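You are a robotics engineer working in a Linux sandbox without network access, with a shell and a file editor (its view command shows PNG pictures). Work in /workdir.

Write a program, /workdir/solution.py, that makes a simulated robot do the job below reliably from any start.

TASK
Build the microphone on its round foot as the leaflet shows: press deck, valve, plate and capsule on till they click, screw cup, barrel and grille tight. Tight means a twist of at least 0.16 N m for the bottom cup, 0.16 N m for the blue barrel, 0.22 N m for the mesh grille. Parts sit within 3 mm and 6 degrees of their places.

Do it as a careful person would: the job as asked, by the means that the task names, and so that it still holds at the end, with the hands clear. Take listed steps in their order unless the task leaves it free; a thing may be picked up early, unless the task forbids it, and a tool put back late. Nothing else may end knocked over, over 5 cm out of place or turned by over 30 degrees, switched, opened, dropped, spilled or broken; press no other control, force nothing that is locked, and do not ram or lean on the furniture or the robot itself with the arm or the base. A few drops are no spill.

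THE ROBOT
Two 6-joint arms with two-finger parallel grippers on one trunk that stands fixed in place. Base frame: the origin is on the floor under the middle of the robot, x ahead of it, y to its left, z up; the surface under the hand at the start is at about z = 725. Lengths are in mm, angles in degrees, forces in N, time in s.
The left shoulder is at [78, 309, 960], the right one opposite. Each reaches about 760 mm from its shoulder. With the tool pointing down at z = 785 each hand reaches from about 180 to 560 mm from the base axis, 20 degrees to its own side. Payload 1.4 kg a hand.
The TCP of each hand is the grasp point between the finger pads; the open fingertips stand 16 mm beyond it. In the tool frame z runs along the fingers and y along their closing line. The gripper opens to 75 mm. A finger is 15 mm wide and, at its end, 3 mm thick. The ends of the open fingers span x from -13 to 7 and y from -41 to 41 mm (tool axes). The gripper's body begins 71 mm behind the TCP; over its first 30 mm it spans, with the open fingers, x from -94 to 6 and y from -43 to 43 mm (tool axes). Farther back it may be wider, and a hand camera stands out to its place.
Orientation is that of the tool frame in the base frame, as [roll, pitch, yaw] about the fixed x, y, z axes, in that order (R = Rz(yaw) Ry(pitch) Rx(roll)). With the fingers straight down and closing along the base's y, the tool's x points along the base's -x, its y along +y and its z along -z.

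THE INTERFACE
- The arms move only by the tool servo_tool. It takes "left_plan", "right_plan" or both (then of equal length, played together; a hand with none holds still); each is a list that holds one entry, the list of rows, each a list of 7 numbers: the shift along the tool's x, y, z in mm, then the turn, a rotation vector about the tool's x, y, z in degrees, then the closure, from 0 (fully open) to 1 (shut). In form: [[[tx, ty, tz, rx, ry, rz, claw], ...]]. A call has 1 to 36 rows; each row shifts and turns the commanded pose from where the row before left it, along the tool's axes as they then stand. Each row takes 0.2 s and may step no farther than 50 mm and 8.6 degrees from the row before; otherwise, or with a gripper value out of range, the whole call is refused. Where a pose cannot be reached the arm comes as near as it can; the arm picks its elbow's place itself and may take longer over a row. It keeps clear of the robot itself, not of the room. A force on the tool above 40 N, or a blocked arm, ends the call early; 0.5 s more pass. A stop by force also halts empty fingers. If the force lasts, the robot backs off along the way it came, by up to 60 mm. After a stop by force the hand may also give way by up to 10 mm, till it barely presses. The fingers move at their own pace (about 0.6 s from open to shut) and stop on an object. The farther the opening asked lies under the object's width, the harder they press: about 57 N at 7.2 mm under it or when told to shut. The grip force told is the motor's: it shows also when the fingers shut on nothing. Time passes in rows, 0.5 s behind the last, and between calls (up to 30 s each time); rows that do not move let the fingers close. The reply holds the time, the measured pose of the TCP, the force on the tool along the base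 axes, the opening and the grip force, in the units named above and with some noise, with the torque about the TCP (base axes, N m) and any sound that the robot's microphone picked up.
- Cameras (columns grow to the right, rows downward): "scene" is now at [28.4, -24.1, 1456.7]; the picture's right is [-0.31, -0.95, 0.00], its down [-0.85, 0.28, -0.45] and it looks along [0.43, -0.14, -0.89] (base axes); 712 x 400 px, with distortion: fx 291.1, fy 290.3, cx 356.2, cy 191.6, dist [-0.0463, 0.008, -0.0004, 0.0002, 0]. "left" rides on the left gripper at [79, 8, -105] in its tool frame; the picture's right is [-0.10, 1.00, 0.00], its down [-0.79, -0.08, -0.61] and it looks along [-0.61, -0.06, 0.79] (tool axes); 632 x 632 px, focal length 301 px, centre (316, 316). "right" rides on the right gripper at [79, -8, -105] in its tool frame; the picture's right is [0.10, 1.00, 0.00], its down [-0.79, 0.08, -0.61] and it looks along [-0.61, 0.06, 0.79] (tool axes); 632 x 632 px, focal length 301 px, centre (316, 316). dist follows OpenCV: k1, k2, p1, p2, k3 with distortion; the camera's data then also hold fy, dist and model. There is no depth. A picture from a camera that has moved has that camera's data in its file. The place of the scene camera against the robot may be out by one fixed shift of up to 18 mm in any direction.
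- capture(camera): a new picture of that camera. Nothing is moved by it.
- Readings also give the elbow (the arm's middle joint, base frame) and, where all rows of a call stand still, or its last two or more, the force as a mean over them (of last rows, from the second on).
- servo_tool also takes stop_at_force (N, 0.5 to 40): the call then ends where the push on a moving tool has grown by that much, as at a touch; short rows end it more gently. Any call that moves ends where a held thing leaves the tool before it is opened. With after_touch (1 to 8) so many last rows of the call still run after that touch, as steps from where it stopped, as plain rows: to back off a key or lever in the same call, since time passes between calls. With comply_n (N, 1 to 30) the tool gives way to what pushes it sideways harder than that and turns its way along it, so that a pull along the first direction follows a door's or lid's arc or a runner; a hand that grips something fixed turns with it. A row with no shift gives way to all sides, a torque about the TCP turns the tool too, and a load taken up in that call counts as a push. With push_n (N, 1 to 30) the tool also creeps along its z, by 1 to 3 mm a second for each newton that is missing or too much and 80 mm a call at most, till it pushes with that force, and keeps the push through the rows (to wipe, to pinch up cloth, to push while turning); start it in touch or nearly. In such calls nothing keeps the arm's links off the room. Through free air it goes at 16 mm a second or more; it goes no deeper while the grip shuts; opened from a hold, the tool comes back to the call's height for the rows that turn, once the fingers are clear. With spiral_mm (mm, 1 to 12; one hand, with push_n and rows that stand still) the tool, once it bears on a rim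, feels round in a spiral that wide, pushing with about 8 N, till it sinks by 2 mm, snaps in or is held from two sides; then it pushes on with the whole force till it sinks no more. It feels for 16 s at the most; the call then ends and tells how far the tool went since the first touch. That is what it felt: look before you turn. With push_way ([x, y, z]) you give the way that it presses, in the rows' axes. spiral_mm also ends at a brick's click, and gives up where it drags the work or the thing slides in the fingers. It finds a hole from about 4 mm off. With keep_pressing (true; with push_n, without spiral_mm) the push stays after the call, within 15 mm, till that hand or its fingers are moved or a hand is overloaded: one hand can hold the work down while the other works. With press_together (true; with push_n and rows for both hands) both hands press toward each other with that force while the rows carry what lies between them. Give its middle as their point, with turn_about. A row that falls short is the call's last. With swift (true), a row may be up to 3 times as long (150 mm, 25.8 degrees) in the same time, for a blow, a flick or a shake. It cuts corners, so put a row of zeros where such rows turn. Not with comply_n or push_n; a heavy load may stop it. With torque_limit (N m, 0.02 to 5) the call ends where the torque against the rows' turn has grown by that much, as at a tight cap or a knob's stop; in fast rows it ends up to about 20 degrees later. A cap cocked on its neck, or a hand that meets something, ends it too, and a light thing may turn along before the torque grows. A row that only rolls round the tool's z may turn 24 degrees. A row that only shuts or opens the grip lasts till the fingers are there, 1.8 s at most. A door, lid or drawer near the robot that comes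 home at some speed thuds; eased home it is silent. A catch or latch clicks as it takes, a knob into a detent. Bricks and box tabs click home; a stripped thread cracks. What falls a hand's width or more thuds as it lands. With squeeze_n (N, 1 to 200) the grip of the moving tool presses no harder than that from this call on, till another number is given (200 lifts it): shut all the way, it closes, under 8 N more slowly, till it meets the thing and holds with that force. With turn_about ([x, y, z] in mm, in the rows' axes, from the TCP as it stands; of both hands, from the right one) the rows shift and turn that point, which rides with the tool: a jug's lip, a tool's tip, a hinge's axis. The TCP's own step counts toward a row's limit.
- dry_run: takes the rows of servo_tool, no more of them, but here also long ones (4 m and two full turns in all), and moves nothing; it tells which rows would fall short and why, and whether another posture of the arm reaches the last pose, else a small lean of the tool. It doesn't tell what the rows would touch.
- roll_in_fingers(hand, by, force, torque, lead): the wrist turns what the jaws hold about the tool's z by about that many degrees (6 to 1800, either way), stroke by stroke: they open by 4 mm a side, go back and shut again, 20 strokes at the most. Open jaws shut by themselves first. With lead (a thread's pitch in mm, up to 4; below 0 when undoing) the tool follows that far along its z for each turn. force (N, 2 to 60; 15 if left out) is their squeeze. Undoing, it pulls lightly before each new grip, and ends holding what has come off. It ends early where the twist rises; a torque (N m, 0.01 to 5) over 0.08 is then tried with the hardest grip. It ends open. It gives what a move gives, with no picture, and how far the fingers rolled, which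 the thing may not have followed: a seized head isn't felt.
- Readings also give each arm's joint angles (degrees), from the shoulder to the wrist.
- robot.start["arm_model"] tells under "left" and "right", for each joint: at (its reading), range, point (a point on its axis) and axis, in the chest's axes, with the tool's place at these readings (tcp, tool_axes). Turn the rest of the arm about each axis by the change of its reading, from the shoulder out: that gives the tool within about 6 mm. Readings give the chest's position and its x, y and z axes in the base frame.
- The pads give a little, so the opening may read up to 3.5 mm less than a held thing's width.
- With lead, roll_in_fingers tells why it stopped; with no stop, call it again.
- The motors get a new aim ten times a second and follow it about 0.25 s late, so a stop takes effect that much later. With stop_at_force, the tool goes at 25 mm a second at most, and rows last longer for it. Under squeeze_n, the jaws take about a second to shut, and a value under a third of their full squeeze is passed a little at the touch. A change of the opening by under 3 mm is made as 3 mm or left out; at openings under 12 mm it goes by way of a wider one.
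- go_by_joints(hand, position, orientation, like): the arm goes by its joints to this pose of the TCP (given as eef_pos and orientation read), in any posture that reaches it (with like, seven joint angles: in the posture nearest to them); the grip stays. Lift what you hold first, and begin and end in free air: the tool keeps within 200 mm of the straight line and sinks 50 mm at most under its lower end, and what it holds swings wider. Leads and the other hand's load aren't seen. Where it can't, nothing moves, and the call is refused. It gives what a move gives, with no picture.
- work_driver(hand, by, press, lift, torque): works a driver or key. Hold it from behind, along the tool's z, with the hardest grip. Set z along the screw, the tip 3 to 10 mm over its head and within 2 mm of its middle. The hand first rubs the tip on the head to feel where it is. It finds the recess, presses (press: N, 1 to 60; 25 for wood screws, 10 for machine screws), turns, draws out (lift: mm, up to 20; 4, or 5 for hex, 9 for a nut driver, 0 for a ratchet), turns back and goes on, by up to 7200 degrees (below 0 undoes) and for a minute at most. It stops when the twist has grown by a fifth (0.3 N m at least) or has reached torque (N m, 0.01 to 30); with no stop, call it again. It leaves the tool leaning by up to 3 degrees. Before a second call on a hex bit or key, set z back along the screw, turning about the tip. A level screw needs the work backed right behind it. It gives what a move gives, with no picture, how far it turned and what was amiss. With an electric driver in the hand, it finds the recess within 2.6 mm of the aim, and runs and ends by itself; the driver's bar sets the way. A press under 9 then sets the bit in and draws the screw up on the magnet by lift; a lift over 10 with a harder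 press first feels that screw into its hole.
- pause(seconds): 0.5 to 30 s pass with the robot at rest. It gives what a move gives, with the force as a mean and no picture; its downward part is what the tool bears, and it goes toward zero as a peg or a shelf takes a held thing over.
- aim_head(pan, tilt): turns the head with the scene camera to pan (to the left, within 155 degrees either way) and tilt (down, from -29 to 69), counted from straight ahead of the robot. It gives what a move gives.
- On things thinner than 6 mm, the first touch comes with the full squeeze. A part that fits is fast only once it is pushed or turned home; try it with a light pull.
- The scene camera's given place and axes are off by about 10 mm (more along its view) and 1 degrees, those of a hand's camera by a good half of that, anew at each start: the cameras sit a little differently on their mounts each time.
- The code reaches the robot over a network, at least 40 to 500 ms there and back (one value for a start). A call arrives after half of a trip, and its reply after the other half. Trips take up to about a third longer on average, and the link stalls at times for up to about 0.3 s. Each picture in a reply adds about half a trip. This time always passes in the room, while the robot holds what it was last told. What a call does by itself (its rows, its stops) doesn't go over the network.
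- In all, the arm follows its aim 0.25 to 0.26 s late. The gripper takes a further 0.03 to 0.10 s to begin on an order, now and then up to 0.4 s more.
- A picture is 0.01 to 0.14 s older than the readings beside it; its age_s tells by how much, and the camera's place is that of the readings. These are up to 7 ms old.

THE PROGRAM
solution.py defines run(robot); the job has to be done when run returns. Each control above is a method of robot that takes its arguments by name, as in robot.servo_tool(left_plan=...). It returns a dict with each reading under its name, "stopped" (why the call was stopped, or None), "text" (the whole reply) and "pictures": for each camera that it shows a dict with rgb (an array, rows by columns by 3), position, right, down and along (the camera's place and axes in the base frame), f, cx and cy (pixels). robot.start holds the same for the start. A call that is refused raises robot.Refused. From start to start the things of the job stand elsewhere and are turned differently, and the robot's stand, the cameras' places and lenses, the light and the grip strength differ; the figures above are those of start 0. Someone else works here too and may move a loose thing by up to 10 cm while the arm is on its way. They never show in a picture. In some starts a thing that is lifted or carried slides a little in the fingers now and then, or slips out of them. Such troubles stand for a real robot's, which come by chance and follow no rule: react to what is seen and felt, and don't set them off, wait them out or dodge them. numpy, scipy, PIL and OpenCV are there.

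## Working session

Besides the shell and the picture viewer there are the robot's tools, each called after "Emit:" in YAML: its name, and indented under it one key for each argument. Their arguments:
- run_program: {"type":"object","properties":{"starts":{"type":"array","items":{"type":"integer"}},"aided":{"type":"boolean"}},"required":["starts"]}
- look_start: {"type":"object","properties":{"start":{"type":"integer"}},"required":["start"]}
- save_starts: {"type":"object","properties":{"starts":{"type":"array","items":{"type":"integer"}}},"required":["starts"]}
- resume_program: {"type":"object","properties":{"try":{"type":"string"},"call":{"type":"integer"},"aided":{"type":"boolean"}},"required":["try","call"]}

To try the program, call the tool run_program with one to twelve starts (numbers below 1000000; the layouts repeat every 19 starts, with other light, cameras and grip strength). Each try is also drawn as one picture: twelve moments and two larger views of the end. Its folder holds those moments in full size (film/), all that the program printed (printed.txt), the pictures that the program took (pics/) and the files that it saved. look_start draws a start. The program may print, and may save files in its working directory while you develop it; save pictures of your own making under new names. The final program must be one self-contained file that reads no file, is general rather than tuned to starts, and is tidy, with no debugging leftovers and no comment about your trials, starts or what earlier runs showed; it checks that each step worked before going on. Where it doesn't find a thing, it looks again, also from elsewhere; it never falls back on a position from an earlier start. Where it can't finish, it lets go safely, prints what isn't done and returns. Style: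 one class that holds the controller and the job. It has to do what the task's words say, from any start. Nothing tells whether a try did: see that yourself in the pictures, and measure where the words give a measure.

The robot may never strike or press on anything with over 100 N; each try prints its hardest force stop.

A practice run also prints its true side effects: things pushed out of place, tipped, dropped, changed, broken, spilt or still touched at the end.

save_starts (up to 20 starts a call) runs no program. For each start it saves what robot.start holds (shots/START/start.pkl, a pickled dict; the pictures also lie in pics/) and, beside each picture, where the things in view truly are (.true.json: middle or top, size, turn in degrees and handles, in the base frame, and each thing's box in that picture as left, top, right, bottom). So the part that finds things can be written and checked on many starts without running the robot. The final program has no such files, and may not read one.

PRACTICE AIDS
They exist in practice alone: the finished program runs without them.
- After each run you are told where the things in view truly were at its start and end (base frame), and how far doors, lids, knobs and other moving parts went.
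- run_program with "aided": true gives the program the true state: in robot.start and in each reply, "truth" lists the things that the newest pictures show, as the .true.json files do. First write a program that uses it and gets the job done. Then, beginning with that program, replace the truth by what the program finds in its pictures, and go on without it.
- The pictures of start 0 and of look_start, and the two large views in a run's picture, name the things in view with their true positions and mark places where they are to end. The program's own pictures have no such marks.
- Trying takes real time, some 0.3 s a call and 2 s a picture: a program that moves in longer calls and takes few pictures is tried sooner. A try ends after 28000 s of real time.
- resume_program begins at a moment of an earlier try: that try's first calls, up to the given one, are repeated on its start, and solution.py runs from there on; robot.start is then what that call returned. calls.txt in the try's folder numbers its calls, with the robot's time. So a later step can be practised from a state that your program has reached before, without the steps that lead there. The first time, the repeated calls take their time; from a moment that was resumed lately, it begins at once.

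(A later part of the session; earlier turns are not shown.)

```bash
cd /workdir; cat src/n_move.py src/o_plan.py
```

```text
    # ------------------------------------------------------------ keeping clear

    def balls(self, hand, q, width):
        """The middles and radii of balls that cover the arm; the fingers' come first."""
        frames = [self.base(hand) @ T for T in link_frames(hand, q + self.bent(hand, q))]
        finger = FINGER_BALLS + [0, width / 2, 0, 0]
        local = np.vstack([finger, finger * [1, -1, 1, 1], HAND_BALLS])
        middles = [apply(frames[-1], local[:, :3])] + [apply(frames[k], np.array([p])) for k, p, _ in ARM_BALLS]
        return np.concatenate(middles, -2), np.r_[local[:, 3], [radius for _, _, radius in ARM_BALLS]]

    def room_at(self, points, skip=(), limit=85):
        """The distance of points from the table, its surroundings and all things that aren't held."""
        room = np.minimum(points[..., 2] - TABLE_Z, shape_distance(SURROUNDINGS, points, limit))
        low, high = points.reshape(-1, 3).min(0), points.reshape(-1, 3).max(0)
        for name, thing in self.things.items():
            if name in skip or thing.holder in HANDS or thing.lost:
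                continue
            middle = self.middle(name)
            if length(middle - middle.clip(low, high)) < limit + thing.radius:
                distance = shape_distance(thing.shape, apply(inv(self.pose(name)), points), limit)
                room = np.minimum(room, distance - 1.5 * (name != "board"))
        return room

    def clearance(self, hand, q, width, skip=(), carried=None):
        """How far the arm, and points that ride on the tool, are from all obstacles at each posture."""
        room, reachable = np.full(q.shape[:-1], -50.0), joint_room(q) > 3
        if reachable.any():
            middles, radii = self.balls(hand, q[reachable], width)
            if carried is not None:
                middles = np.concatenate([middles, apply(self.tool(hand, q[reachable]), carried)], -2)
                radii = np.r_[radii, np.zeros(len(carried))]
            room[reachable] = np.minimum((self.room_at(middles, skip) - radii).min(-1), 30)
        return room

    def apart(self, hand, q, other_q):
        """How near the arm comes to the other arm, at each of its postures."""
        own, own_radii = self.balls(hand, q, 75)
        other, other_radii = self.balls(OTHER[hand], other_q, 75)
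        distances = length(own[..., None, :] - other.reshape(-1, 3)) - own_radii[:, None]
        return (distances - np.resize(other_radii, distances.shape[-1])).min((-1, -2))

    def route(self, hand, goal, width):
        """A short path of postures to the goal; it goes round the other arm only while that holds something."""
        arm, other = self.arms[hand], self.arms[OTHER[hand]]
        carried = apply(self.things[arm.held].pose, self.things[arm.held].skin) if arm.held else None
        random = np.random.default_rng(0)
        lift = np.array([0, -1, 0.2, 0.5, 0, 0])
        choices = [np.array([arm.q, goal])]
        for k in range(400):
            shares = [[0.5], [0, 1], [0.2, 0.8]][k % 3]
            vias = [arm.q + share * (goal - arm.q) + lift * random.uniform(0, 35)
                    + random.normal(0, [1, 1, 1.2, 1.5, 0.5, 1]) * random.uniform(0, 18) for share in shares]
            choices.append(np.array([arm.q, *np.clip(vias, LIMITS[0] + 6, LIMITS[1] - 6), goal]))
        choices.sort(key=lambda corners: length(np.diff(corners, axis=0) * [1, 1, 1, 0.7, 0.5, 0.3]).sum())
        best, best_margin = None, -np.inf
        for corners in choices:
            path = fill(corners, 3)
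            room = self.clearance(hand, path, width, carried=carried)
            if other.held:
                room = np.minimum(room, self.apart(hand, path, other.q) - ARMS_APART + 22)
            gone = np.cumsum(np.r_[0, length(np.diff(self.tool(hand, path)[:, :3, 3], axis=0))])
            wanted = np.minimum(np.minimum(room[0] + gone / 6, room[-1] + (gone[-1] - gone) / 6) - 2, 22)
            if (room - wanted).min() > best_margin:
                best, best_margin = path, (room - wanted).min()
            if best_margin >= 0:
                break
        if best_margin < -8:
            raise RuntimeError(f"the {hand} hand finds no clear way")
        return best

    # ------------------------------------------------------------ moving

    def send(self, hand, aims, still=0, **options):
        """Leads the commanded pose through joint aims; False if the robot stopped or fell short."""
        arm, rows = self.arms[hand], []
        poses = forward(hand, np.vstack([arm.aim, *aims]))
        for start, end in zip(poses, poses[1:]):
            step = gap(start, end) / [1, 1, 1, RAD, RAD, RAD]
            n = int(max(length(step[:3]) / 49.5, length(step[3:]) / 8.5)) + 1
            rows += [[*(step.reshape(2, 3) @ T[:3, :3] / n).ravel().tolist(), arm.closure]
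                     for T in blend(start, end, np.arange(n) / n)]
        rows += [[0, 0, 0, 0, 0, 0, arm.closure]] * still
        arm.aim = aims[-1] if len(aims) else arm.aim
        for k in range(0, len(rows), 36):
            self.read(self.robot.servo_tool(**{hand + "_plan": [rows[k:k + 36]]}, **options))
            if self.reply["stopped"] or "out of reach" in self.reply["text"]:
                arm.aim, arm.way, arm.in_step = arm.q, np.zeros(6), False
                arm.bias = -self.load_lead(hand, arm.q)
                return False
        return True

    def get_in_step(self, hand):
        """Rows only change the commanded pose, so after a stop it is set outright, in free air."""
        arm = self.arms[hand]
        arm.aim = arm.q + self.load_lead(hand, arm.q)
        T = forward(hand, arm.aim)
        angles = Rotation.from_matrix(T[:3, :3]).as_euler("xyz", degrees=True)
        try:
            self.read(self.robot.go_by_joints(hand=hand, position=T[:3, 3].tolist(), orientation=angles.tolist(),
                                              like=self.reply[hand + "_joint angles"]))
        except self.robot.Refused:
            return
        arm.way, arm.bias, arm.in_step = np.zeros(6), np.zeros(6), True

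    def load_lead(self, hand, q):
        """How far the aim has to lead the soft joints to bear the load."""
        arm = self.arms[hand]
        return joint_torques(hand, q, arm.load_point, UP * arm.load) / STIFFNESS

    def follow(self, hand, path, still=0, **options):
        """Moves along postures, leading each joint by the play that its friction leaves it."""
        arm, aims = self.arms[hand], []
        last = arm.q
        for q in path:
            moves = np.abs(q - last) > 0.05
            arm.way, last = np.where(moves, np.sign(q - last), arm.way), np.where(moves, q, last)
            aims.append(q + arm.bias + DEAD_BAND * arm.way + self.load_lead(hand, q))
        return self.send(hand, aims, still, **options)

    def travel(self, hand, goal, opening=None):
        """Goes to a posture through free air, with the other arm out of the way."""
        arm, other = self.arms[hand], OTHER[hand]
        if not arm.in_step:
            self.get_in_step(hand)
        path = self.route(hand, goal, max(arm.width, opening or 0))
        if not self.arms[other].held and self.apart(hand, path[::2], self.arms[other].q).min() < ARMS_APART:
            self.follow(other, paced(other, self.route(other, REST[other], self.arms[other].width), 45))
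        if opening is not None:
            arm.closure = 1 - opening / 75
        return self.follow(hand, paced(hand, path, 45), still=1)

    def line(self, hand, T, step=20, still=0, **options):
        """Moves the tool straight to a pose, in rows of about a step."""
        start = self.tool(hand)
        n = int(max(length(gap(start, T)[:3]) / 5, length(gap(start, T)[3:]) / RAD / 2)) + 2
        path = self.joints_for(hand, blend(start, T, np.linspace(0, 1, n)))
        path = path[np.minimum.accumulate(joint_room(path)) > 1]
        return len(path) > 1 and self.follow(hand, paced(hand, path, step), still, **options)

    def creep(self, hand, T):
        """One short step of closed-loop control toward a pose."""
        arm = self.arms[hand]
        miss = np.nan_to_num(self.joints_for(hand, T) - arm.q).clip(-4, 4)
        miss *= np.abs(miss) > [0.03, 0.03, 0.04, 0.06, 0.08, 0.2]
        way = np.where(miss != 0, np.sign(miss), arm.way)
        slack, arm.way = 0.85 * DEAD_BAND * (way - arm.way), way
        if self.send(hand, [arm.aim + slack + share * miss for share in (0.5, 0.9)]):
            arm.bias = arm.aim - arm.q - DEAD_BAND * way - self.load_lead(hand, arm.q)

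    def settle(self, hand, T, within=0.6, point=(0, 0, 0), tries=6):
        """Brings a point of the tool to where it would be at the pose; gives how far off it stays."""
        for k in range(tries + 1):
            miss = length(apply(self.tool(hand) - T, np.array(point, float)))
            if k == tries or (miss < within and length(gap(self.tool(hand), T)[3:]) < 0.7 * RAD):
                return miss
            self.creep(hand, T)

    def descend(self, hand, T, within=0.6, point=(0, 0, 0), first=10):
        """Comes down onto a pose in stages, so that the joints' errors are taken out on the way."""
        self.line(hand, rise(first) @ T)
        for height in (0.5 * first, 0.15 * first):
            self.creep(hand, rise(height) @ T)
        return self.settle(hand, T, within, point)

    def grip(self, hand, opening, squeeze=200):
        self.arms[hand].closure = float(np.clip(1 - opening / 75, 0, 1))
        self.send(hand, [], still=1, squeeze_n=squeeze)
        return self.arms[hand].width

    # ------------------------------------------------------------ choosing grasps and places

    def strain(self, hand, tools, width, heights, skip=()):
        """How awkward it is to come down to each tool pose; infinite where it can't be done."""
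        result = np.full(len(tools), np.inf)
        q = self.joints_for(hand, rise(np.array(heights, float))[:, None] @ tools)
        k = np.flatnonzero(joint_room(q).min(0) > 3)
        if len(k):
            q = q[:, k]
            room = self.clearance(hand, q, width, skip)
            tight = 2 * (3 - room[0]).clip(0) + (12 - room[-1]).clip(0)
            result[k] = np.where(room.min(0) > 0.9, tight, np.inf) + (
                length(tools[k, :2, 3] - SHOULDERS[hand][:2]) / 25 + (15 - joint_room(q).min(0)).clip(0)
                + np.abs(q[0, :, 4]) / 12 + np.abs(q[0, :, 5]) / 25)
        return result

    def picks(self, name, pose):
        """The ways in which a hand can pinch a part at a pose, best first."""
        part, found = PARTS[name], []
        first = heading(pose[2, :3]) if name in ROUND or name == "deck" else 0
        spins = {"card": [0, 180], "capsule": [90, 270]}.get(name, first + np.arange(0, 360, 15))
        kinds = np.array([(rank, *grip, slant, angle) for rank, grip in enumerate(part.grips)
                          for slant in np.arange(-135, 136, 7.5) for angle in spins])
        rank, height, depth, slant, angle = kinds.T
        grasps = spin(angle) @ rise(height) @ frame(turn("y", -slant) @ DOWN) @ rise(-depth)
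        tools = pose @ grasps
        steep, slope = lean(-tools[:, :3, 2]), np.abs(lean(tools[:, :3, 1]) - 90)
        for hand in HANDS:
            k = np.flatnonzero((steep < 62) & (slope < 25))
            for cramped, spare in enumerate((22, 14, 9)):
                opening = min(75, part.width + spare)
                cost = self.strain(hand, tools[k], opening, (0, 10, 25, 55))
                cost += 4 * rank[k] + steep[k] / 6 + slope[k] / 2 + 5 * cramped
                found += [Record(hand=hand, grasp=grasps[i], kind=(hand, rank[i], slant[i]), slant=slant[i],
                                 opening=opening, cost=c) for i, c in zip(k, cost) if c < np.inf]
                k = k[cost == np.inf]
        return sorted(found, key=lambda pick: pick.cost)

    def place_of(self, name):
        """Where a part is on the stack, or is going to be."""
        if name in self.fitted:
            return self.pose(name)
        return self.place_of(PARTS[name].on) @ frame(p=PARTS[name].seat) if PARTS[name].on else frame(p=self.site)

    def seats(self, name):
        """The poses that a part may take on the stack."""
        turns = np.arange(0, 360, 180 if name == "card" else 10)
        return self.place_of(PARTS[name].on) @ frame(p=PARTS[name].seat) @ spin(turns)

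    def seat_strain(self, name, hand, grasp):
        part = PARTS[name]
        return self.strain(hand, self.seats(name) @ grasp, part.width + 8, (0, part.entry, part.over + 15), (name,))

    def free_spots(self, name):
        """Points on the bare table in front of the board where a part has room."""
        radius = self.things[name].radius
        spots = np.mgrid[230:480:20, -340:341:20, TABLE_Z:TABLE_Z + 1].reshape(3, -1).T
        front = apply(inv(self.things["board"].pose), spots)[:, 0] < -150 - PARTS[name].width / 2 - 12
        spots = spots[front & (length(spots[:, :2] - self.site[:2]) > WORK_ROOM + radius)]
        room = np.min([length((spots - self.middle(n))[:, :2]) - t.radius for n, t in self.things.items()
                       if n not in (name, "board") and not t.lost], 0) - radius
        return spots[room > 15], (45 - room[room > 15]).clip(0) / 3

    def plan(self, name, just_aside=False):
        """The best next move for a part: a pick, and where to put it down if it can't be fitted from there."""
        part = PARTS[name]
        picks = self.picks(name, self.pose(name))
        kinds = list({pick.kind: pick for pick in reversed(picks)}.values())
        kinds.sort(key=lambda pick: pick.cost)
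        ready = [] if just_aside else [pick for pick in (kinds if name != "card" else picks)
                                       if abs(pick.slant) <= part.slant][:24]
        for pick in ready:
            pick.total = pick.cost + self.seat_strain(name, pick.hand, pick.grasp).min() + abs(pick.slant) / 10
        if ready and min(pick.total for pick in ready) < np.inf:
            return min(ready, key=lambda pick: pick.total), None
        return self.staging(name, kinds)

    def staging(self, name, picks):
        """A pick, and a pose on the table from which the part is better taken again."""
        part, (spots, crowding) = PARTS[name], self.free_spots(name)
        top = rise(part.grips[0][0] + part.grips[0][1]) @ frame(DOWN)
        upright = (frame(p=spots)[:, None] @ spin(np.arange(0, 360, 20))).reshape(-1, 4, 4)
        after = np.min([self.strain(hand, upright @ top, part.width + 14, (5, 55), (name,)).reshape(len(spots), -1).min(1)
                        + min(self.seat_strain(name, hand, top).min(), 90) for hand in HANDS], 0) + crowding
        options = []
        if name != "valve" and name != "capsule":
            k = np.repeat(after <= np.sort(after)[:60].max(initial=0), 18)
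            for pick in [pick for pick in picks if abs(pick.slant) <= 75][:14]:
                cost = self.strain(pick.hand, upright[k] @ pick.grasp, min(75, part.width + 14), (0, 25, 55), (name,))
                cost += np.repeat(after, 18)[k] + pick.cost + abs(pick.slant) / 10
                options.append((cost.min(initial=np.inf), pick, upright[k][cost.argmin()] if len(cost) else None))
        if options and min(cost for cost, _, _ in options) < np.inf:
            return min(options, key=lambda option: option[0])[1:]
        return self.laying(name, picks, spots, crowding)

    def laying(self, name, picks, spots, crowding):
        """A pick, and a pose in which the part lies so that a hand can turn it upright."""
        thing, options = self.things[name], []
        axis = self.pose(name)[:3, 2]
        flat = swing(axis, unit(axis * [1, 1, 0] + [1e-6, 0, 0]) - UP * (0.14 * (name == "capsule")))
        lying = frame(flat @ self.pose(name)[:3, :3]) @ frame(p=-thing.middle)
        lying = rise(-apply(lying, thing.skin)[:, 2].min()) @ lying
        poses = (frame(p=spots)[:, None] @ spin(np.arange(0, 360, 30)) @ lying).reshape(-1, 4, 4)
        for pick in picks[:6]:
            cost = self.strain(pick.hand, poses @ pick.grasp, pick.opening, (0, 25, 55), (name,))
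            cost += np.repeat(crowding, 12) + pick.cost
            for way in range(12):
                k = 12 * cost[way::12].argmin() + way
                options += [(cost[k], pick, poses[k])] * int(cost[k] < np.inf)
        best, kept = None, thing.pose
        for cost, pick, pose in sorted(options, key=lambda option: option[0])[:24]:
            thing.pose = pose
            cost += min((p.cost for p in self.picks(name, pose) if abs(p.slant) <= 52.5), default=200)
            if best is None or cost < best[0]:
                best = cost, pick, pose
        thing.pose = kept
        if best is None:
            raise RuntimeError(f"no hand can take the {name}")
        return best[1:]
```

```bash
cd /workdir; cat src/p_hand.py src/r_job.py; cat dev/tail.py dev/build.py /tmp/j_mech.py
```

```text
    # ------------------------------------------------------------ taking and putting down

    def look(self, hand, *names):
        """Takes a picture and learns from the things near by; gives those of the names that it doesn't confirm."""
        view = self.photograph(hand)
        eye = self.camera(view)[:3, 3]
        self.observe(view, hand)
        others = [n for n, t in self.things.items() if n not in (*names, "board") and not (t.lost or t.holder)]
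        for name in sorted(others, key=lambda n: length(self.middle(n) - eye))[:3]:
            self.observe(view, name, least=0.45)
        return [name for name in names if not self.observe(view, name)]

    def loosen(self, name, shift, angle):
        """Allows for a thing to have slid on its support, or between the fingers."""
        thing = self.things[name]
        if thing.holder in HANDS:
            to_thing = adjoint(inv(thing.pose))
            self.add_doubt(name, to_thing @ spread(shift * np.array([1, 0.1, 1]), angle * np.array([0.2, 1, 0.3])) @ to_thing.T)
        else:
            self.add_doubt(name, level_spread(self.pose(name), thing.middle, [shift, shift, 0], [0, 0, angle]))

    def sight(self, hand, name):
        """Makes sure that a loose thing is where it is thought to be."""
        self.loosen(name, 2, 2)
        if self.look(hand, name):
            self.things[name].lost = True
            raise RuntimeError(f"the {name} isn't where it was")

    def take(self, name, pick):
        hand, arm, part = pick.hand, self.arms[pick.hand], PARTS[name]
        self.travel(hand, self.joints_for(hand, rise(55) @ self.pose(name) @ pick.grasp), pick.opening)
        self.sight(hand, name)
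        self.line(hand, rise(20) @ self.pose(name) @ pick.grasp, still=1)
        self.sight(hand, name)
        self.descend(hand, self.pose(name) @ pick.grasp, within=0.8)
        off = gap(np.eye(4), inv(self.tool(hand)) @ self.pose(name) @ pick.grasp)
        width = self.grip(hand, 0, part.squeeze)
        if not part.width - 5 < width < part.width + 3:
            self.let_go(hand, pick.opening)
            raise RuntimeError(f"the fingers missed the {name}")
        self.set_thing(name, nudge(off * [1, 0, 1, 0, 1, 0]) @ inv(pick.grasp), np.zeros((6, 6)), hand)
        self.loosen(name, 2, 3)
        arm.held, arm.held_width = name, width
        self.lean_on(hand, -13 if name == "foot" else 0)
        self.line(hand, rise(55) @ self.tool(hand), still=1)
        self.check_hold(hand)

    def check_hold(self, hand):
        arm = self.arms[hand]
        name = arm.held
        self.loosen(name, 2, 3)
        if self.look(hand, name) or abs(arm.width - arm.held_width) > 3:
            raise RuntimeError(f"the {name} slipped")

    def lean_on(self, hand, force, point=(0, 0, 0)):
        """Changes the downward force that the tool exerts at a point, without moving it."""
        arm = self.arms[hand]
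        before = self.load_lead(hand, arm.q)
        arm.load, arm.load_point = -force, point
        change = self.load_lead(hand, arm.q) - before
        way = np.where(np.abs(change) > 0.1, np.sign(change), arm.way)
        change, arm.way = change + DEAD_BAND * (way - arm.way), way
        n = int(np.abs(change).max() / 2) + 1
        return not change.any() or self.send(hand, [arm.aim + change * (k + 1) / n for k in range(n)])

    def let_go(self, hand, opening, height=45):
        """Opens the fingers and lifts them clear."""
        self.arms[hand].held = None
        self.grip(hand, opening)
        self.line(hand, rise(height) @ self.tool(hand), still=1)

    def put_down(self, name, pose):
        hand, thing = self.things[name].holder, self.things[name]
        self.travel(hand, self.joints_for(hand, rise(40) @ pose @ inv(thing.pose)))
        self.check_hold(hand)
        self.descend(hand, rise(-0.5) @ pose @ inv(thing.pose), within=1, point=thing.pose[:3, 3])
        self.lean_on(hand, 1)
        self.lean_on(hand, 0)
        rest = frame(p=(self.middle(name) - apply(pose, thing.middle)) * [1, 1, 0]) @ pose
        self.set_thing(name, rest, level_spread(rest, thing.middle, [2, 2, 0.1], [0.1, 0.1, 3]))
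        self.let_go(hand, min(75, PARTS[name].width + 16))
        self.sight(hand, name)

    # ------------------------------------------------------------ fitting parts

    def watch(self, hand, target, work):
        """Puts an idle hand where its camera sees a point from the side, clear of the other arm's postures."""
        arm, worker = self.arms[hand], OTHER[hand]
        toward = heading(target - SHOULDERS[hand])
        q = np.random.default_rng(0).uniform([toward - 70, -50, -30, -60, -75, -105], [toward + 70, 60, 75, 78, 75, 105],
                                             (40000, 6))
        q = np.vstack([arm.q, q[joint_room(q) > 8]])
        cameras = self.base(hand) @ forward(hand, q + arm.errors[1]) @ MOUNTS[hand]
        rays, own_ray = target - cameras[:, :3, 3], target - apply(self.tool(worker, work[0]), MOUNTS[worker][:3, 3])
        aside = lean(rays, cameras[:, :3, 2])
        cost = (length(rays) / 15 + (np.abs(lean(rays) - 100) - 10).clip(0) / 4 + np.abs(q - arm.q).max(1) / 25
                + 6 * np.cos((heading(rays) - heading(own_ray)) * RAD) ** 2 + (aside - 25).clip(0) / 3)
        cost[0] -= 3
        order = np.flatnonzero((aside < 38) & (length(rays) < 400) & (length(rays) > 150))
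        order = order[np.argsort(cost[order])]
        for group in np.array_split(order, len(order) // 60 + 1):
            group = group[self.apart(hand, q[group], work) > ARMS_APART]
            for k in group[self.clearance(hand, q[group], 75) > 25]:
                eye = cameras[k, :3, 3]
                probes = target + 28 * unit((eye - target) * [1, 1, 0]) + np.outer([-15, 0, 12], UP)
                hands = (inv(self.tool(hand, q[k])), 75), (inv(self.tool(worker, work[0])), self.arms[worker].width)
                if not any(hidden(gripper(width), apply(T, probes), apply(T, eye)).any() for T, width in hands):
                    return k == 0 or self.travel(hand, q[k], 75)
        return self.travel(hand, REST[hand], 75)

    def look_at_work(self, name):
        """Measures a part against the stack with both cameras."""
        missing = [self.look(hand, *self.fitted, name) for hand in HANDS]
        return set(missing[0]) & set(missing[1])

    def seat(self, name):
        """The seat that is nearest to the part's present pose."""
        seats = self.seats(name)
        seat = seats[(seats[:, :3, 0] @ self.pose(name)[:3, 0]).argmax()]
        return seat if name == "card" else seat @ spin(heading((inv(seat) @ self.pose(name))[:3, 0]))

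    def tool_at_seat(self, name, height):
        return self.seat(name) @ rise(height) @ inv(self.things[name].pose)

    def work_postures(self, name):
        """The easiest seat for the held part, the stroke that a screw has from there, and the arm's postures."""
        part, thing = PARTS[name], self.things[name]
        seats, strains = self.seats(name), self.seat_strain(name, thing.holder, inv(thing.pose))
        for reach in range(STROKE // 10 if part.joint == "screw" else 0, -1, -1):
            costs = np.max([np.roll(strains, k) for k in range(reach + 1)], 0)
            if costs.min() < np.inf:
                seat, heights = seats[costs.argmin()], np.array([part.entry + 4, part.over + 15, 0])
                poses = np.r_[seat @ rise(heights), seat @ spin(np.linspace(-10 * reach, 0, reach // 3, endpoint=False))]
                return seat, 10 * reach, self.joints_for(thing.holder, poses @ inv(thing.pose))
        raise RuntimeError(f"the {thing.holder} hand can't reach the seat of the {name}")

    def bring(self, name):
        """Brings the held part to just above its seat, lined up with it."""
        part, thing, hand = PARTS[name], self.things[name], self.things[name].holder
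        seat, stroke, work = self.work_postures(name)
        self.travel(hand, work[1])
        self.watch(OTHER[hand], apply(seat, UP * part.entry), work)
        self.loosen(name, 2, 3)
        self.loosen("foot", 2, 0)
        for height in (part.over + 4, part.entry + 3)[part.over < part.entry + 8:]:
            self.look_at_work(name)
            self.descend(hand, self.tool_at_seat(name, height), 0.5, thing.pose[:3, 3], first=6)
        self.look_at_work(name)
        self.settle(hand, self.tool_at_seat(name, part.entry + 1), 0.35, thing.pose[:3, 3])
        return stroke

    def release(self, name):
        """Leaves a part on the stack and measures how it sits there."""
        part, thing, hand = PARTS[name], self.things[name], self.things[name].holder
        pose = inv(self.pose("foot")) @ self.pose(name)
        self.grip(hand, part.width + 12)
        self.set_thing(name, pose, spread([0.7, 0.7, 2], [1.5, 1.5, 3]), "foot")
        self.let_go(hand, part.width + 12, 25)
        self.look_at_work(name)

    # ------------------------------------------------------------ the job

    def survey(self):
        """Pictures of the whole table from both hands."""
        views = []
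        for hand, side in zip(HANDS, (1, -1)):
            for x, y, tilt in SURVEY:
                self.travel(hand, inverse(hand, tool_pose(hand, (x, side * y, 900), tilt=tilt)), 75)
                views.append(self.photograph(hand))
        return views

    def choose_site(self):
        """A place for the foot that both hands reach, with few parts in the way; gives those parts."""
        sites = np.mgrid[265:311:5, -70:1:10, TABLE_Z:TABLE_Z + 1].reshape(3, -1).T
        sites = sites[apply(inv(self.pose("board")), sites)[:, 0] < -150 - 62 - 12]
        names = list(PARTS)[1:]
        near = np.array([length((sites - self.middle(n))[:, :2]) < WORK_ROOM + self.things[n].radius for n in names])
        k = (near.sum(0) + length(sites[:, :2] - (285, -30)) / 40).argmin()
        self.site = sites[k]
        return [name for name, close in zip(names, near[:, k]) if close]

    def place_foot(self):
        poses, options = frame(p=self.site) @ spin(np.arange(0, 360, 15)), []
        for pick in self.picks("foot", self.pose("foot"))[:40]:
            costs = self.strain(pick.hand, poses @ pick.grasp, 42, (0, 25, 55), ("foot",)) + pick.cost
            options.append((costs.min(), pick, poses[costs.argmin()]))
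        _, pick, pose = min(options, key=lambda option: option[0])
        self.take("foot", pick)
        self.put_down("foot", pose)
        self.fitted.append("foot")

    def fetch(self, name):
        """Takes a part so that it can be fitted, putting it down for a new grasp where need be."""
        for _ in range(4):
            pick, place = self.plan(name)
            self.take(name, pick)
            if place is None:
                return
            self.put_down(name, place)
        raise RuntimeError(f"no hand gets a good hold of the {name}")

    def move_aside(self, name):
        pick, place = self.plan(name, just_aside=True)
        self.take(name, pick)
        self.put_down(name, place)


# ================================================================ development only
import pickle, time, zlib, base64, traceback
np.set_printoptions(precision=2, suppress=True, linewidth=220)
STD = {'stopped', 'text', 'time', 'chest position', 'chest axes', 'head pan, tilt', 'truth', 'pictures', 'taken', 'stops so far'}
FULL={'foot':'round microphone foot','cup':'bottom cup','transformer':'copper transformer','deck':'valve deck','valve':'slim glass valve','barrel':'blue barrel','plate':'capsule plate','capsule':'gold capsule','ring':'red trim ring','grille':'mesh grille','windscreen':'yellow windscreen','card':'green circuit card','board':'microphone parts board'}
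HEIGHT=dict(foot=49,cup=28,transformer=22,deck=30,valve=42,barrel=108,plate=23,capsule=40,ring=9,grille=66,windscreen=54,card=60,board=24)
STATE = None


class Rec:
    def __init__(s, r):
        s.r = r; s.start = r.start; s.Refused = r.Refused; s.log = [('start', {}, r.start, None)]
        s.truth = {t['name']: t for t in r.start.get('truth', [])}; s.b = None; s.base = 0; s.marks = {}; s.t = r.start.get('time', 0)
    def n(s): return s.base + len(s.log) - 1
    def __getattr__(s, n):
        def f(**k):
            st = s.b.dump(n == 'capture') if s.b else None
            o = getattr(s.r, n)(**k); s.log.append((n, k, o, st)); s.t = o.get('time', s.t)
            for t in o.get('truth', []): s.truth[t['name']] = t
            ex = {a: b for a, b in o.items() if a not in STD and not a.startswith(('left_', 'right_')) and 'joints allow' not in a}
            if ex or o['stopped']: print('   !', s.n(), n, o.get('time'), o['stopped'], ex)
            return o
        return f
    def save(s):
        pickle.dump(s.log, open('log.pkl', 'wb')); pickle.dump(s.marks, open('marks.pkl', 'wb'))


class Dev(MicrophoneBuilder):
    def dump(s, full=True):
        import copy
        d = dict(arms={h: dict(vars(a)) for h, a in s.arms.items()})
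        if full:
            d.update(cov=s.cov, things={n: dict({k: v for k, v in vars(t).items() if k not in ('shape', 'skin', 'middle', 'radius', 'height')}) for n, t in s.things.items()},
                     rest={k: v for k, v in vars(s).items() if k not in ('robot', 'arms', 'things', 'cov', 'reply', 'views')})
        return copy.deepcopy(d)
    def load(s, d):
        for h, a in d['arms'].items(): vars(s.arms[h]).update(a)
        s.cov = d['cov'].copy(); s.things = {n: Record(**t, **vars(model(SHAPES[n]))) for n, t in d['things'].items()}; vars(s).update(d['rest'])
    def mark(s, tag):
        r = s.robot; r.marks[tag] = dict(s.dump(), call=r.n(), reply={k: v for k, v in s.reply.items() if k not in ('pictures', 'arm_model')}, truth=dict(r.truth))
        print(f'== {tag} call {r.n()} t {r.t}')
    def true_pose(s, n):
        t = s.robot.truth[FULL[n]]
        R = turn('z', t['yaw'] + (90 if n == 'board' else 0)) @ turn('x', t['tilt'])
        if n == 'barrel' and t['tilt'] > 60: R = turn('z', t['yaw']) @ turn('y', 90)
        return frame(R, t['centre']) @ rise(-HEIGHT[n] / 2)
    def init_from_truth(s, views):
        off = s.things['board'].pose @ inv(s.true_pose('board'))
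        print('board', gap(s.true_pose('board'), s.things['board'].pose)[:3])
        for n in PARTS:
            if FULL[n] not in s.robot.truth: print('NO TRUTH', n); continue
            T = off @ s.true_pose(n)
            s.set_thing(n, T, level_spread(T, UP * HEIGHT[n] / 2, [3, 3, .7], [.5, .5, 3] if T[2, 2] > .99 else 3))
        for v in views:
            s.revisit(v)
            for n in PARTS:
                if n in s.things and length(s.middle(n) - s.camera(v)[:3, 3]) < 380: MicrophoneBuilder.observe(s, v, n, .4)
        for h in HANDS: s.fade_drift(h, 0)
    def tr(s, *names):
        for n in names:
            t = s.robot.truth.get(FULL[n])
            if t: print('   truth', n, t['centre'], 'yaw', t['yaw'], 'tilt', t['tilt'], t['foot_top_z'], {k: v for k, v in t.items() if k not in ('name', 'centre', 'yaw', 'tilt', 'foot_top_z', 'size', 'box')}, '| est', apply(s.pose(n), UP * HEIGHT[n] / 2), 'tilt %.1f' % lean(s.pose(n)[:3, 2]))
    def rel(s, n, tag=''):
        X = inv(s.seat(n)) @ s.pose(n); h = s.things[n].holder
        print('   rel', tag, n, X[:3, 3], 'tilt', X[:2, 2] / RAD, 't', s.robot.t, *(['F', s.arms[h].force, s.reply[h + '_torque'], 'w', s.arms[h].width] if h in HANDS else []))
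    def observe(s, view, name, *a, **k):
        X0 = inv(s.camera(view)) @ s.pose(name) if name not in HANDS else None
        r = MicrophoneBuilder.observe(s, view, name, *a, **k)
        if r is not None and hasattr(view, 'notes'):
            d = length(apply(inv(s.camera(view)) @ s.pose(name) - X0, s.things[name].middle)) if X0 is not None else 0
            view.notes.append(f"{name[:5]} {view.last.score:.2f}/{view.last.surprise:.0f}/{d:.1f}{'' if r else '!'}")
        return r
    def photograph(s, hand):
        v = MicrophoneBuilder.photograph(s, hand); v.notes = s.robot.notes = []; return v
    def look(s, hand, *names, **k):
        r = MicrophoneBuilder.look(s, hand, *names, **k)
        print('   look', s.robot.n(), hand[0], ' '.join(s.robot.notes)); return r
    def settle(s, hand, T, *a, **k):
        n = s.robot.n(); r = MicrophoneBuilder.settle(s, hand, T, *a, **k); e = gap(s.tool(hand), T)
        print(f'   settle {hand[0]} {s.robot.n() - n} calls miss {r:.2f}', e[:3], e[3:] / RAD, 't', s.robot.t); return r
    def grip(s, hand, *a, **k):
        r = MicrophoneBuilder.grip(s, hand, *a, **k); print('   grip', hand[0], a, r, s.reply[hand + '_gripper_force'], 't', s.robot.t); return r
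    def plan(s, name, *a, **k):
        t = time.process_time(); p, to = MicrophoneBuilder.plan(s, name, *a, **k); X = s.pose(name) @ p.grasp
        print(f'   plan {name} {time.process_time() - t:.1f}s {p.hand} rank {p.kind[1]:.0f} slant {p.slant:.0f} steep {lean(-X[:3, 2]):.0f} open {p.opening:.0f} cost {p.cost:.0f}',
              'fit' if to is None else f'-> {"up" if to[2, 2] > .9 else "LIE"} {to[0, 3]:.0f},{to[1, 3]:.0f}')
        return p, to
    def watch(s, hand, target, *a, **k):
        t = time.process_time(); r = MicrophoneBuilder.watch(s, hand, target, *a, **k); ray = target - apply(s.tool(hand), MOUNTS[hand][:3, 3])
        print(f'   watch {hand} {r} {time.process_time() - t:.1f}s dist {length(ray):.0f} slope {lean(ray) - 90:.0f} bearing {heading(ray):.0f} q', s.arms[hand].q); return r


def run(robot):
    robot = Rec(robot)
    try:
        if STATE:
            d = pickle.loads(zlib.decompress(base64.b64decode(STATE)))
            robot.start = dict(d['reply']); robot.base = d['call']; robot.truth = dict(d['truth']); robot.t = d['reply']['time']
        b = Dev(robot)
        if STATE: b.load(d)
        robot.b = b
        job(b)
    except Exception:
        traceback.print_exc(file=__import__('sys').stdout)
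    finally:
        robot.save()

"""build.py final | build.py JOBFILE [RUN MARK]"""
import sys,glob,pickle,zlib,base64
src=''.join(open(f).read() for f in sorted(glob.glob('/workdir/src/[a-y]_*.py')))
if sys.argv[1]=='final': src+=open('/workdir/src/z_run.py').read()
else:
    tail=open('/workdir/dev/tail.py').read()
    if len(sys.argv)>2:
        d=pickle.load(open(glob.glob(f'/workdir/runs/{sys.argv[2]}*/marks.pkl')[0],'rb'))[sys.argv[3]]
        tail=tail.replace('STATE = None','STATE = '+repr(base64.b64encode(zlib.compress(pickle.dumps(d))).decode())); print('resume at call',d['call'])
    src+=tail+open(sys.argv[1]).read()
open('/workdir/solution.py','w').write(src); compile(src,'solution.py','exec'); print('built',src.count('\n'),'lines')
def snap(b, name, hand):
    o = b.robot.capture(camera=OTHER[hand]); b.tr(name, 'foot')

def ramp(b, name, forces):
    hand = b.things[name].holder; pt = b.things[name].pose[:3, 3]
    for f in forces:
        ok = b.lean_on(hand, f, pt); b.send(hand, [], still=2); b.rel(name, f'push {f}')
        print('      aim-q', b.arms[hand].aim - b.arms[hand].q)
        if not ok or 'click' in b.reply['text']: break

def screw_builtin(b, name, hand):
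    arm = b.arms[hand]
    for k in range(4):
        b.read(b.robot.roll_in_fingers(hand=hand, by=360, force=25, torque=0.3, lead=1.5)); print('   TEXT', b.reply['text'][:420].replace('\n', ' | '))
        b.rel(name, 'rolled'); snap(b, name, hand)
        if 'rose' in b.reply['text'] or 'rises' in b.reply['text'] or 'tight' in b.reply['text'] or b.reply['stopped']: break
    arm.aim, arm.way, arm.in_step, arm.load, arm.bias = arm.q, np.zeros(6), False, 0, np.zeros(6)
    arm.closure = 1 - arm.width / 75

def screw_own(b, name, hand, stroke):
    arm, part, thing = b.arms[hand], PARTS[name], b.things[name]
    for k in range(10):
        axis, T0 = b.seat(name), b.tool(hand)
        s = np.r_[.3, np.arange(1, int(stroke / 7.5) + 1)] * 7.5
        path = b.joints_for(hand, axis @ spin(-s) @ inv(axis) @ T0)
        ok = b.follow(hand, path, still=2, torque_limit=0.3)
        print('   stroke', k, ok, 'turned %.0f' % heading((inv(b.tool(hand)) @ T0)[:3, 0]), 'aim-q', arm.aim - arm.q); b.rel(name, 'stroke'); snap(b, name, hand)
        if not ok or 'torque' in str(b.reply['stopped']): break
        b.lean_on(hand, 0); b.grip(hand, part.width + 10)
        height = (inv(axis) @ b.pose(name))[2, 3]; T1 = axis @ rise(height) @ inv(thing.pose)
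        b.follow(hand, b.joints_for(hand, axis @ spin(-s[::-1][2:]) @ inv(axis) @ T1)); b.follow(hand, [b.joints_for(hand, T1)], still=1)
        b.settle(hand, T1, .7, tries=2)
        b.grip(hand, 0); b.lean_on(hand, 4)

def job(b):
    if not STATE:
        views = b.survey(); b.find_board(views); b.init_from_truth(views); b.mark('surveyed')
        for n in b.choose_site(): b.move_aside(n); b.tr(n)
        print('site', b.site); b.place_foot(); b.tr('foot'); b.mark('foot')
    own = int(b.robot.truth[FULL['ring']]['centre'][0]) % 2 == 0
    for name in list(PARTS)[1:]:
        part = PARTS[name]
        if name in b.fitted: continue
        b.fetch(name); b.tr(name); b.mark(name + '_held')
        stroke = b.bring(name); hand = b.things[name].holder; b.rel(name, 'over'); b.tr(name, 'foot'); b.mark(name + '_over')
        b.line(hand, b.tool_at_seat(name, part.entry - 4 if part.joint == 'screw' else -.5), step=3, still=2); b.rel(name, 'down')
        ramp(b, name, [3, 6, 10, 14, 18, 22, 26, 30] if part.joint == 'click' else [3, 6] if name != 'windscreen' else [3, 6, 10, 14]); snap(b, name, hand)
        if part.joint == 'screw':
            b.lean_on(hand, 4)
            if own: screw_own(b, name, hand, stroke)
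            else: screw_builtin(b, name, hand)
        b.lean_on(hand, 0); b.rel(name, 'eased')
        b.release(name); b.rel(name, 'left'); b.tr(name, 'foot'); b.fitted.append(name); b.mark(name + '_done')
```

```bash
cd /workdir; cat /tmp/s1.py; cat dev/lib.py | head -70; cat dev/ed.py; ls runs/010_start8 | head; head -c 1500 runs/010_start8/calls.txt
```

```text
exec(open('/workdir/dev/lib.py').read())
L=pickle.load(open(glob.glob(f'/workdir/runs/{sys.argv[1]}/log.pkl')[0],'rb')); h=sys.argv[2]
last=None
for i in range(int(sys.argv[3]),int(sys.argv[4])):
    n,k,o,st=L[i]
    if n=='capture': print(i,'capture'); continue
    q=inverse(h,read_pose(o,h)); aim=st['arms'][h]['aim']
    if last is not None: print(i,f"{o['time']:.1f}",len(k.get(h+'_plan',[[]])[0]),'daim',aim-last[1],'dq',q-last[0],'aim-q',aim-q)
    last=q,aim
"""loads the sources into one namespace for offline work"""
import glob,pickle,sys,time
from PIL import Image
_src=''.join(open(_f).read() for _f in sorted(glob.glob('/workdir/src/[a-y]_*.py')))
import os; _p=f'/tmp/all{os.getpid()%7}.py'; open(_p,'w').write(_src); exec(compile(_src,_p,'exec'))
np.set_printoptions(precision=2, suppress=True, linewidth=200)
def sheet(ims,n,path='/tmp/a.png'):
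    ims=list(ims)
    while len(ims)%n: ims.append(np.zeros_like(ims[0]))
    Image.fromarray(np.vstack([np.hstack(ims[i:i+n]) for i in range(0,len(ims),n)])).save(path)
def zoom(v,items,c,r,out=400,gamma=0.7,text='',blockers=()):
    z=out/(2*r); o=np.array(c)-r
    M=np.array([[z,0,(.5-o[0])*z-.5],[0,z,(.5-o[1])*z-.5]])
    im=cv2.warpAffine((255*(v.rgb/255.)**gamma).astype(np.uint8),M,(out,out),flags=cv2.INTER_CUBIC)
    for k,(sh,T) in enumerate(items):
        P,D,W=visible_edges(v,sh,T,[b for j,b in enumerate(items) if j!=k]+list(blockers))
        for u in (project(v,apply(T,P))-o+.5)*z-.5:
            if 0<=u[0]<out-1 and 0<=u[1]<out-1: im[int(u[1]+.5):int(u[1]+.5)+1+(z>3),int(u[0]+.5):int(u[0]+.5)+1+(z>3)]=[(255,0,255),(0,255,0),(0,255,255)][k%3]
    im=np.ascontiguousarray(im[::-1,::-1])
    if text: cv2.putText(im,text,(3,14),0,.45,(0,0,0),3); cv2.putText(im,text,(3,14),0,.45,(255,255,0),1)
    return im
def view_of(pic): return make_view(pic['rgb'],pic['f'],np.array([pic['cx'],pic['cy']])-.5)
def read_pose(r,h): return frame(Rotation.from_euler('xyz',r[h+'_orientation'],degrees=True).as_matrix(),r[h+'_eef_pos'])
FULL={'foot':'round microphone foot','cup':'bottom cup','transformer':'copper transformer','deck':'valve deck','valve':'slim glass valve','barrel':'blue barrel','plate':'capsule plate','capsule':'gold capsule','ring':'red trim ring','grille':'mesh grille','windscreen':'yellow windscreen','card':'green circuit card','board':'microphone parts board'}
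HEIGHT=dict(foot=49,cup=28,transformer=22,deck=30,valve=42,barrel=108,plate=23,capsule=40,ring=9,grille=66,windscreen=54,card=60,board=24)
import json
def truth_of(s):
    d={}
    for c in ['scene','left','right']:
        for t in json.load(open(f'/workdir/shots/{s}/pics/000_{c}.true.json'))['things']: d.setdefault(t['name'],t)
    return {n:d[f] for n,f in FULL.items() if f in d}
def true_pose(n,t):
    R=turn('z',t['yaw']+(90 if n in('board','barrel') else 0))@turn('x',t['tilt'])
    return frame(R,t['centre'])@rise(-HEIGHT[n]/2)
def survey_of(s,cls=None):
    f=sorted(glob.glob(f'/workdir/runs/0[01][0-9]_start{s}/log.pkl')); f=[x for x in f if x.split('/')[-2][:3] in('008','009','010')][0]
    L=pickle.load(open(f,'rb'))
    class R: start=L[0][2]
    b=(cls or MicrophoneBuilder)(R); views=[]; T={}
    for n,k,o,st in L:
        for t in o.get('truth',[]): T[t['name']]=t
        if n=='capture': views.append(b.view_of(k['camera'],o['pictures'][k['camera']]))
        else: b.read(o)
        if len(views)==8: break
    return b,views,{n:T[f] for n,f in FULL.items() if f in T}
def true_pose2(n,t):
    if n=='barrel' and t['tilt']>60: return frame(turn('z',t['yaw'])@turn('y',90),t['centre'])@rise(-54)
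    return true_pose(n,t)
SURV=[s for s in range(19) if glob.glob(f'/workdir/runs/008_start{s}')+glob.glob(f'/workdir/runs/009_start{s}')+glob.glob(f'/workdir/runs/010_start{s}')]
def sub(f,a,b):
    f='/workdir/src/'+f if '/' not in f else f
    s=open(f).read(); assert a in s,(f,a); assert s.count(a)==1,('ambiguous',f,a); open(f,'w').write(s.replace(a,b,1))
def between(f,a,z,b):
    f='/workdir/src/'+f if '/' not in f else f
    s=open(f).read(); i=s.index(a); j=s.index(z,i) if z else len(s); open(f,'w').write(s[:i]+b+s[j:])
calls.txt
film
film.png
log.pkl
marks.pkl
pics
printed.txt
solution.py
1 0.9 s go_by_joints
2 3.2 s servo_tool
3 3.4 s capture
4 5.9 s servo_tool
5 6.0 s capture
6 8.5 s servo_tool
7 8.7 s capture
8 10.9 s servo_tool
9 11.1 s capture
10 12.1 s go_by_joints
11 14.2 s servo_tool
12 14.4 s capture
13 16.8 s servo_tool
14 17.0 s capture
15 19.9 s servo_tool
16 22.2 s servo_tool
17 22.4 s capture
18 24.6 s servo_tool
19 24.8 s capture
20 38.6 s servo_tool
21 38.8 s capture
22 40.9 s servo_tool
23 41.1 s capture
24 42.8 s servo_tool
25 43.9 s servo_tool
26 45.0 s servo_tool
27 46.0 s servo_tool
28 47.1 s servo_tool
29 48.2 s servo_tool
30 49.3 s servo_tool
31 50.4 s servo_tool
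32 52.0 s servo_tool
33 53.8 s servo_tool
34 54.0 s capture
35 60.2 s servo_tool
36 60.4 s capture
37 62.2 s servo_tool
38 63.5 s servo_tool
39 64.5 s servo_tool
40 65.6 s servo_tool
41 66.5 s servo_tool
42 67.4 s servo_tool
43 68.5 s servo_tool
44 70.4 s servo_tool
45 70.5 s capture
46 77.1 s servo_tool
47 77.2 s capture
48 79.3 s servo_tool
49 79.5 s capture
50 81.2 s servo_tool
51 82.3 s servo_tool
52 83.4 s servo_tool
53 84.5 s servo_tool
54 85.5 s servo_tool
55 86.6 s servo_tool
56 87.7 s servo_tool
57 88.8 s servo_tool
58 89.9 s servo_tool
59 91.5 s servo_tool
60 92.8 s servo_tool
61 94.6 s servo_tool
62 94.8 s capture
63 98.0 s servo_tool
64 98.2 s capture
65 99.9 s servo_tool
66 101.0 s servo_tool
67 102.1 s servo_tool
68 103.1 s servo_tool
69 104.2 s servo_tool
70 105.3 s servo_tool
71 106.2 s servo_tool
72 107.7 s servo_tool
73 109.6 s servo_tool
74 109.8 s capture
75 
```

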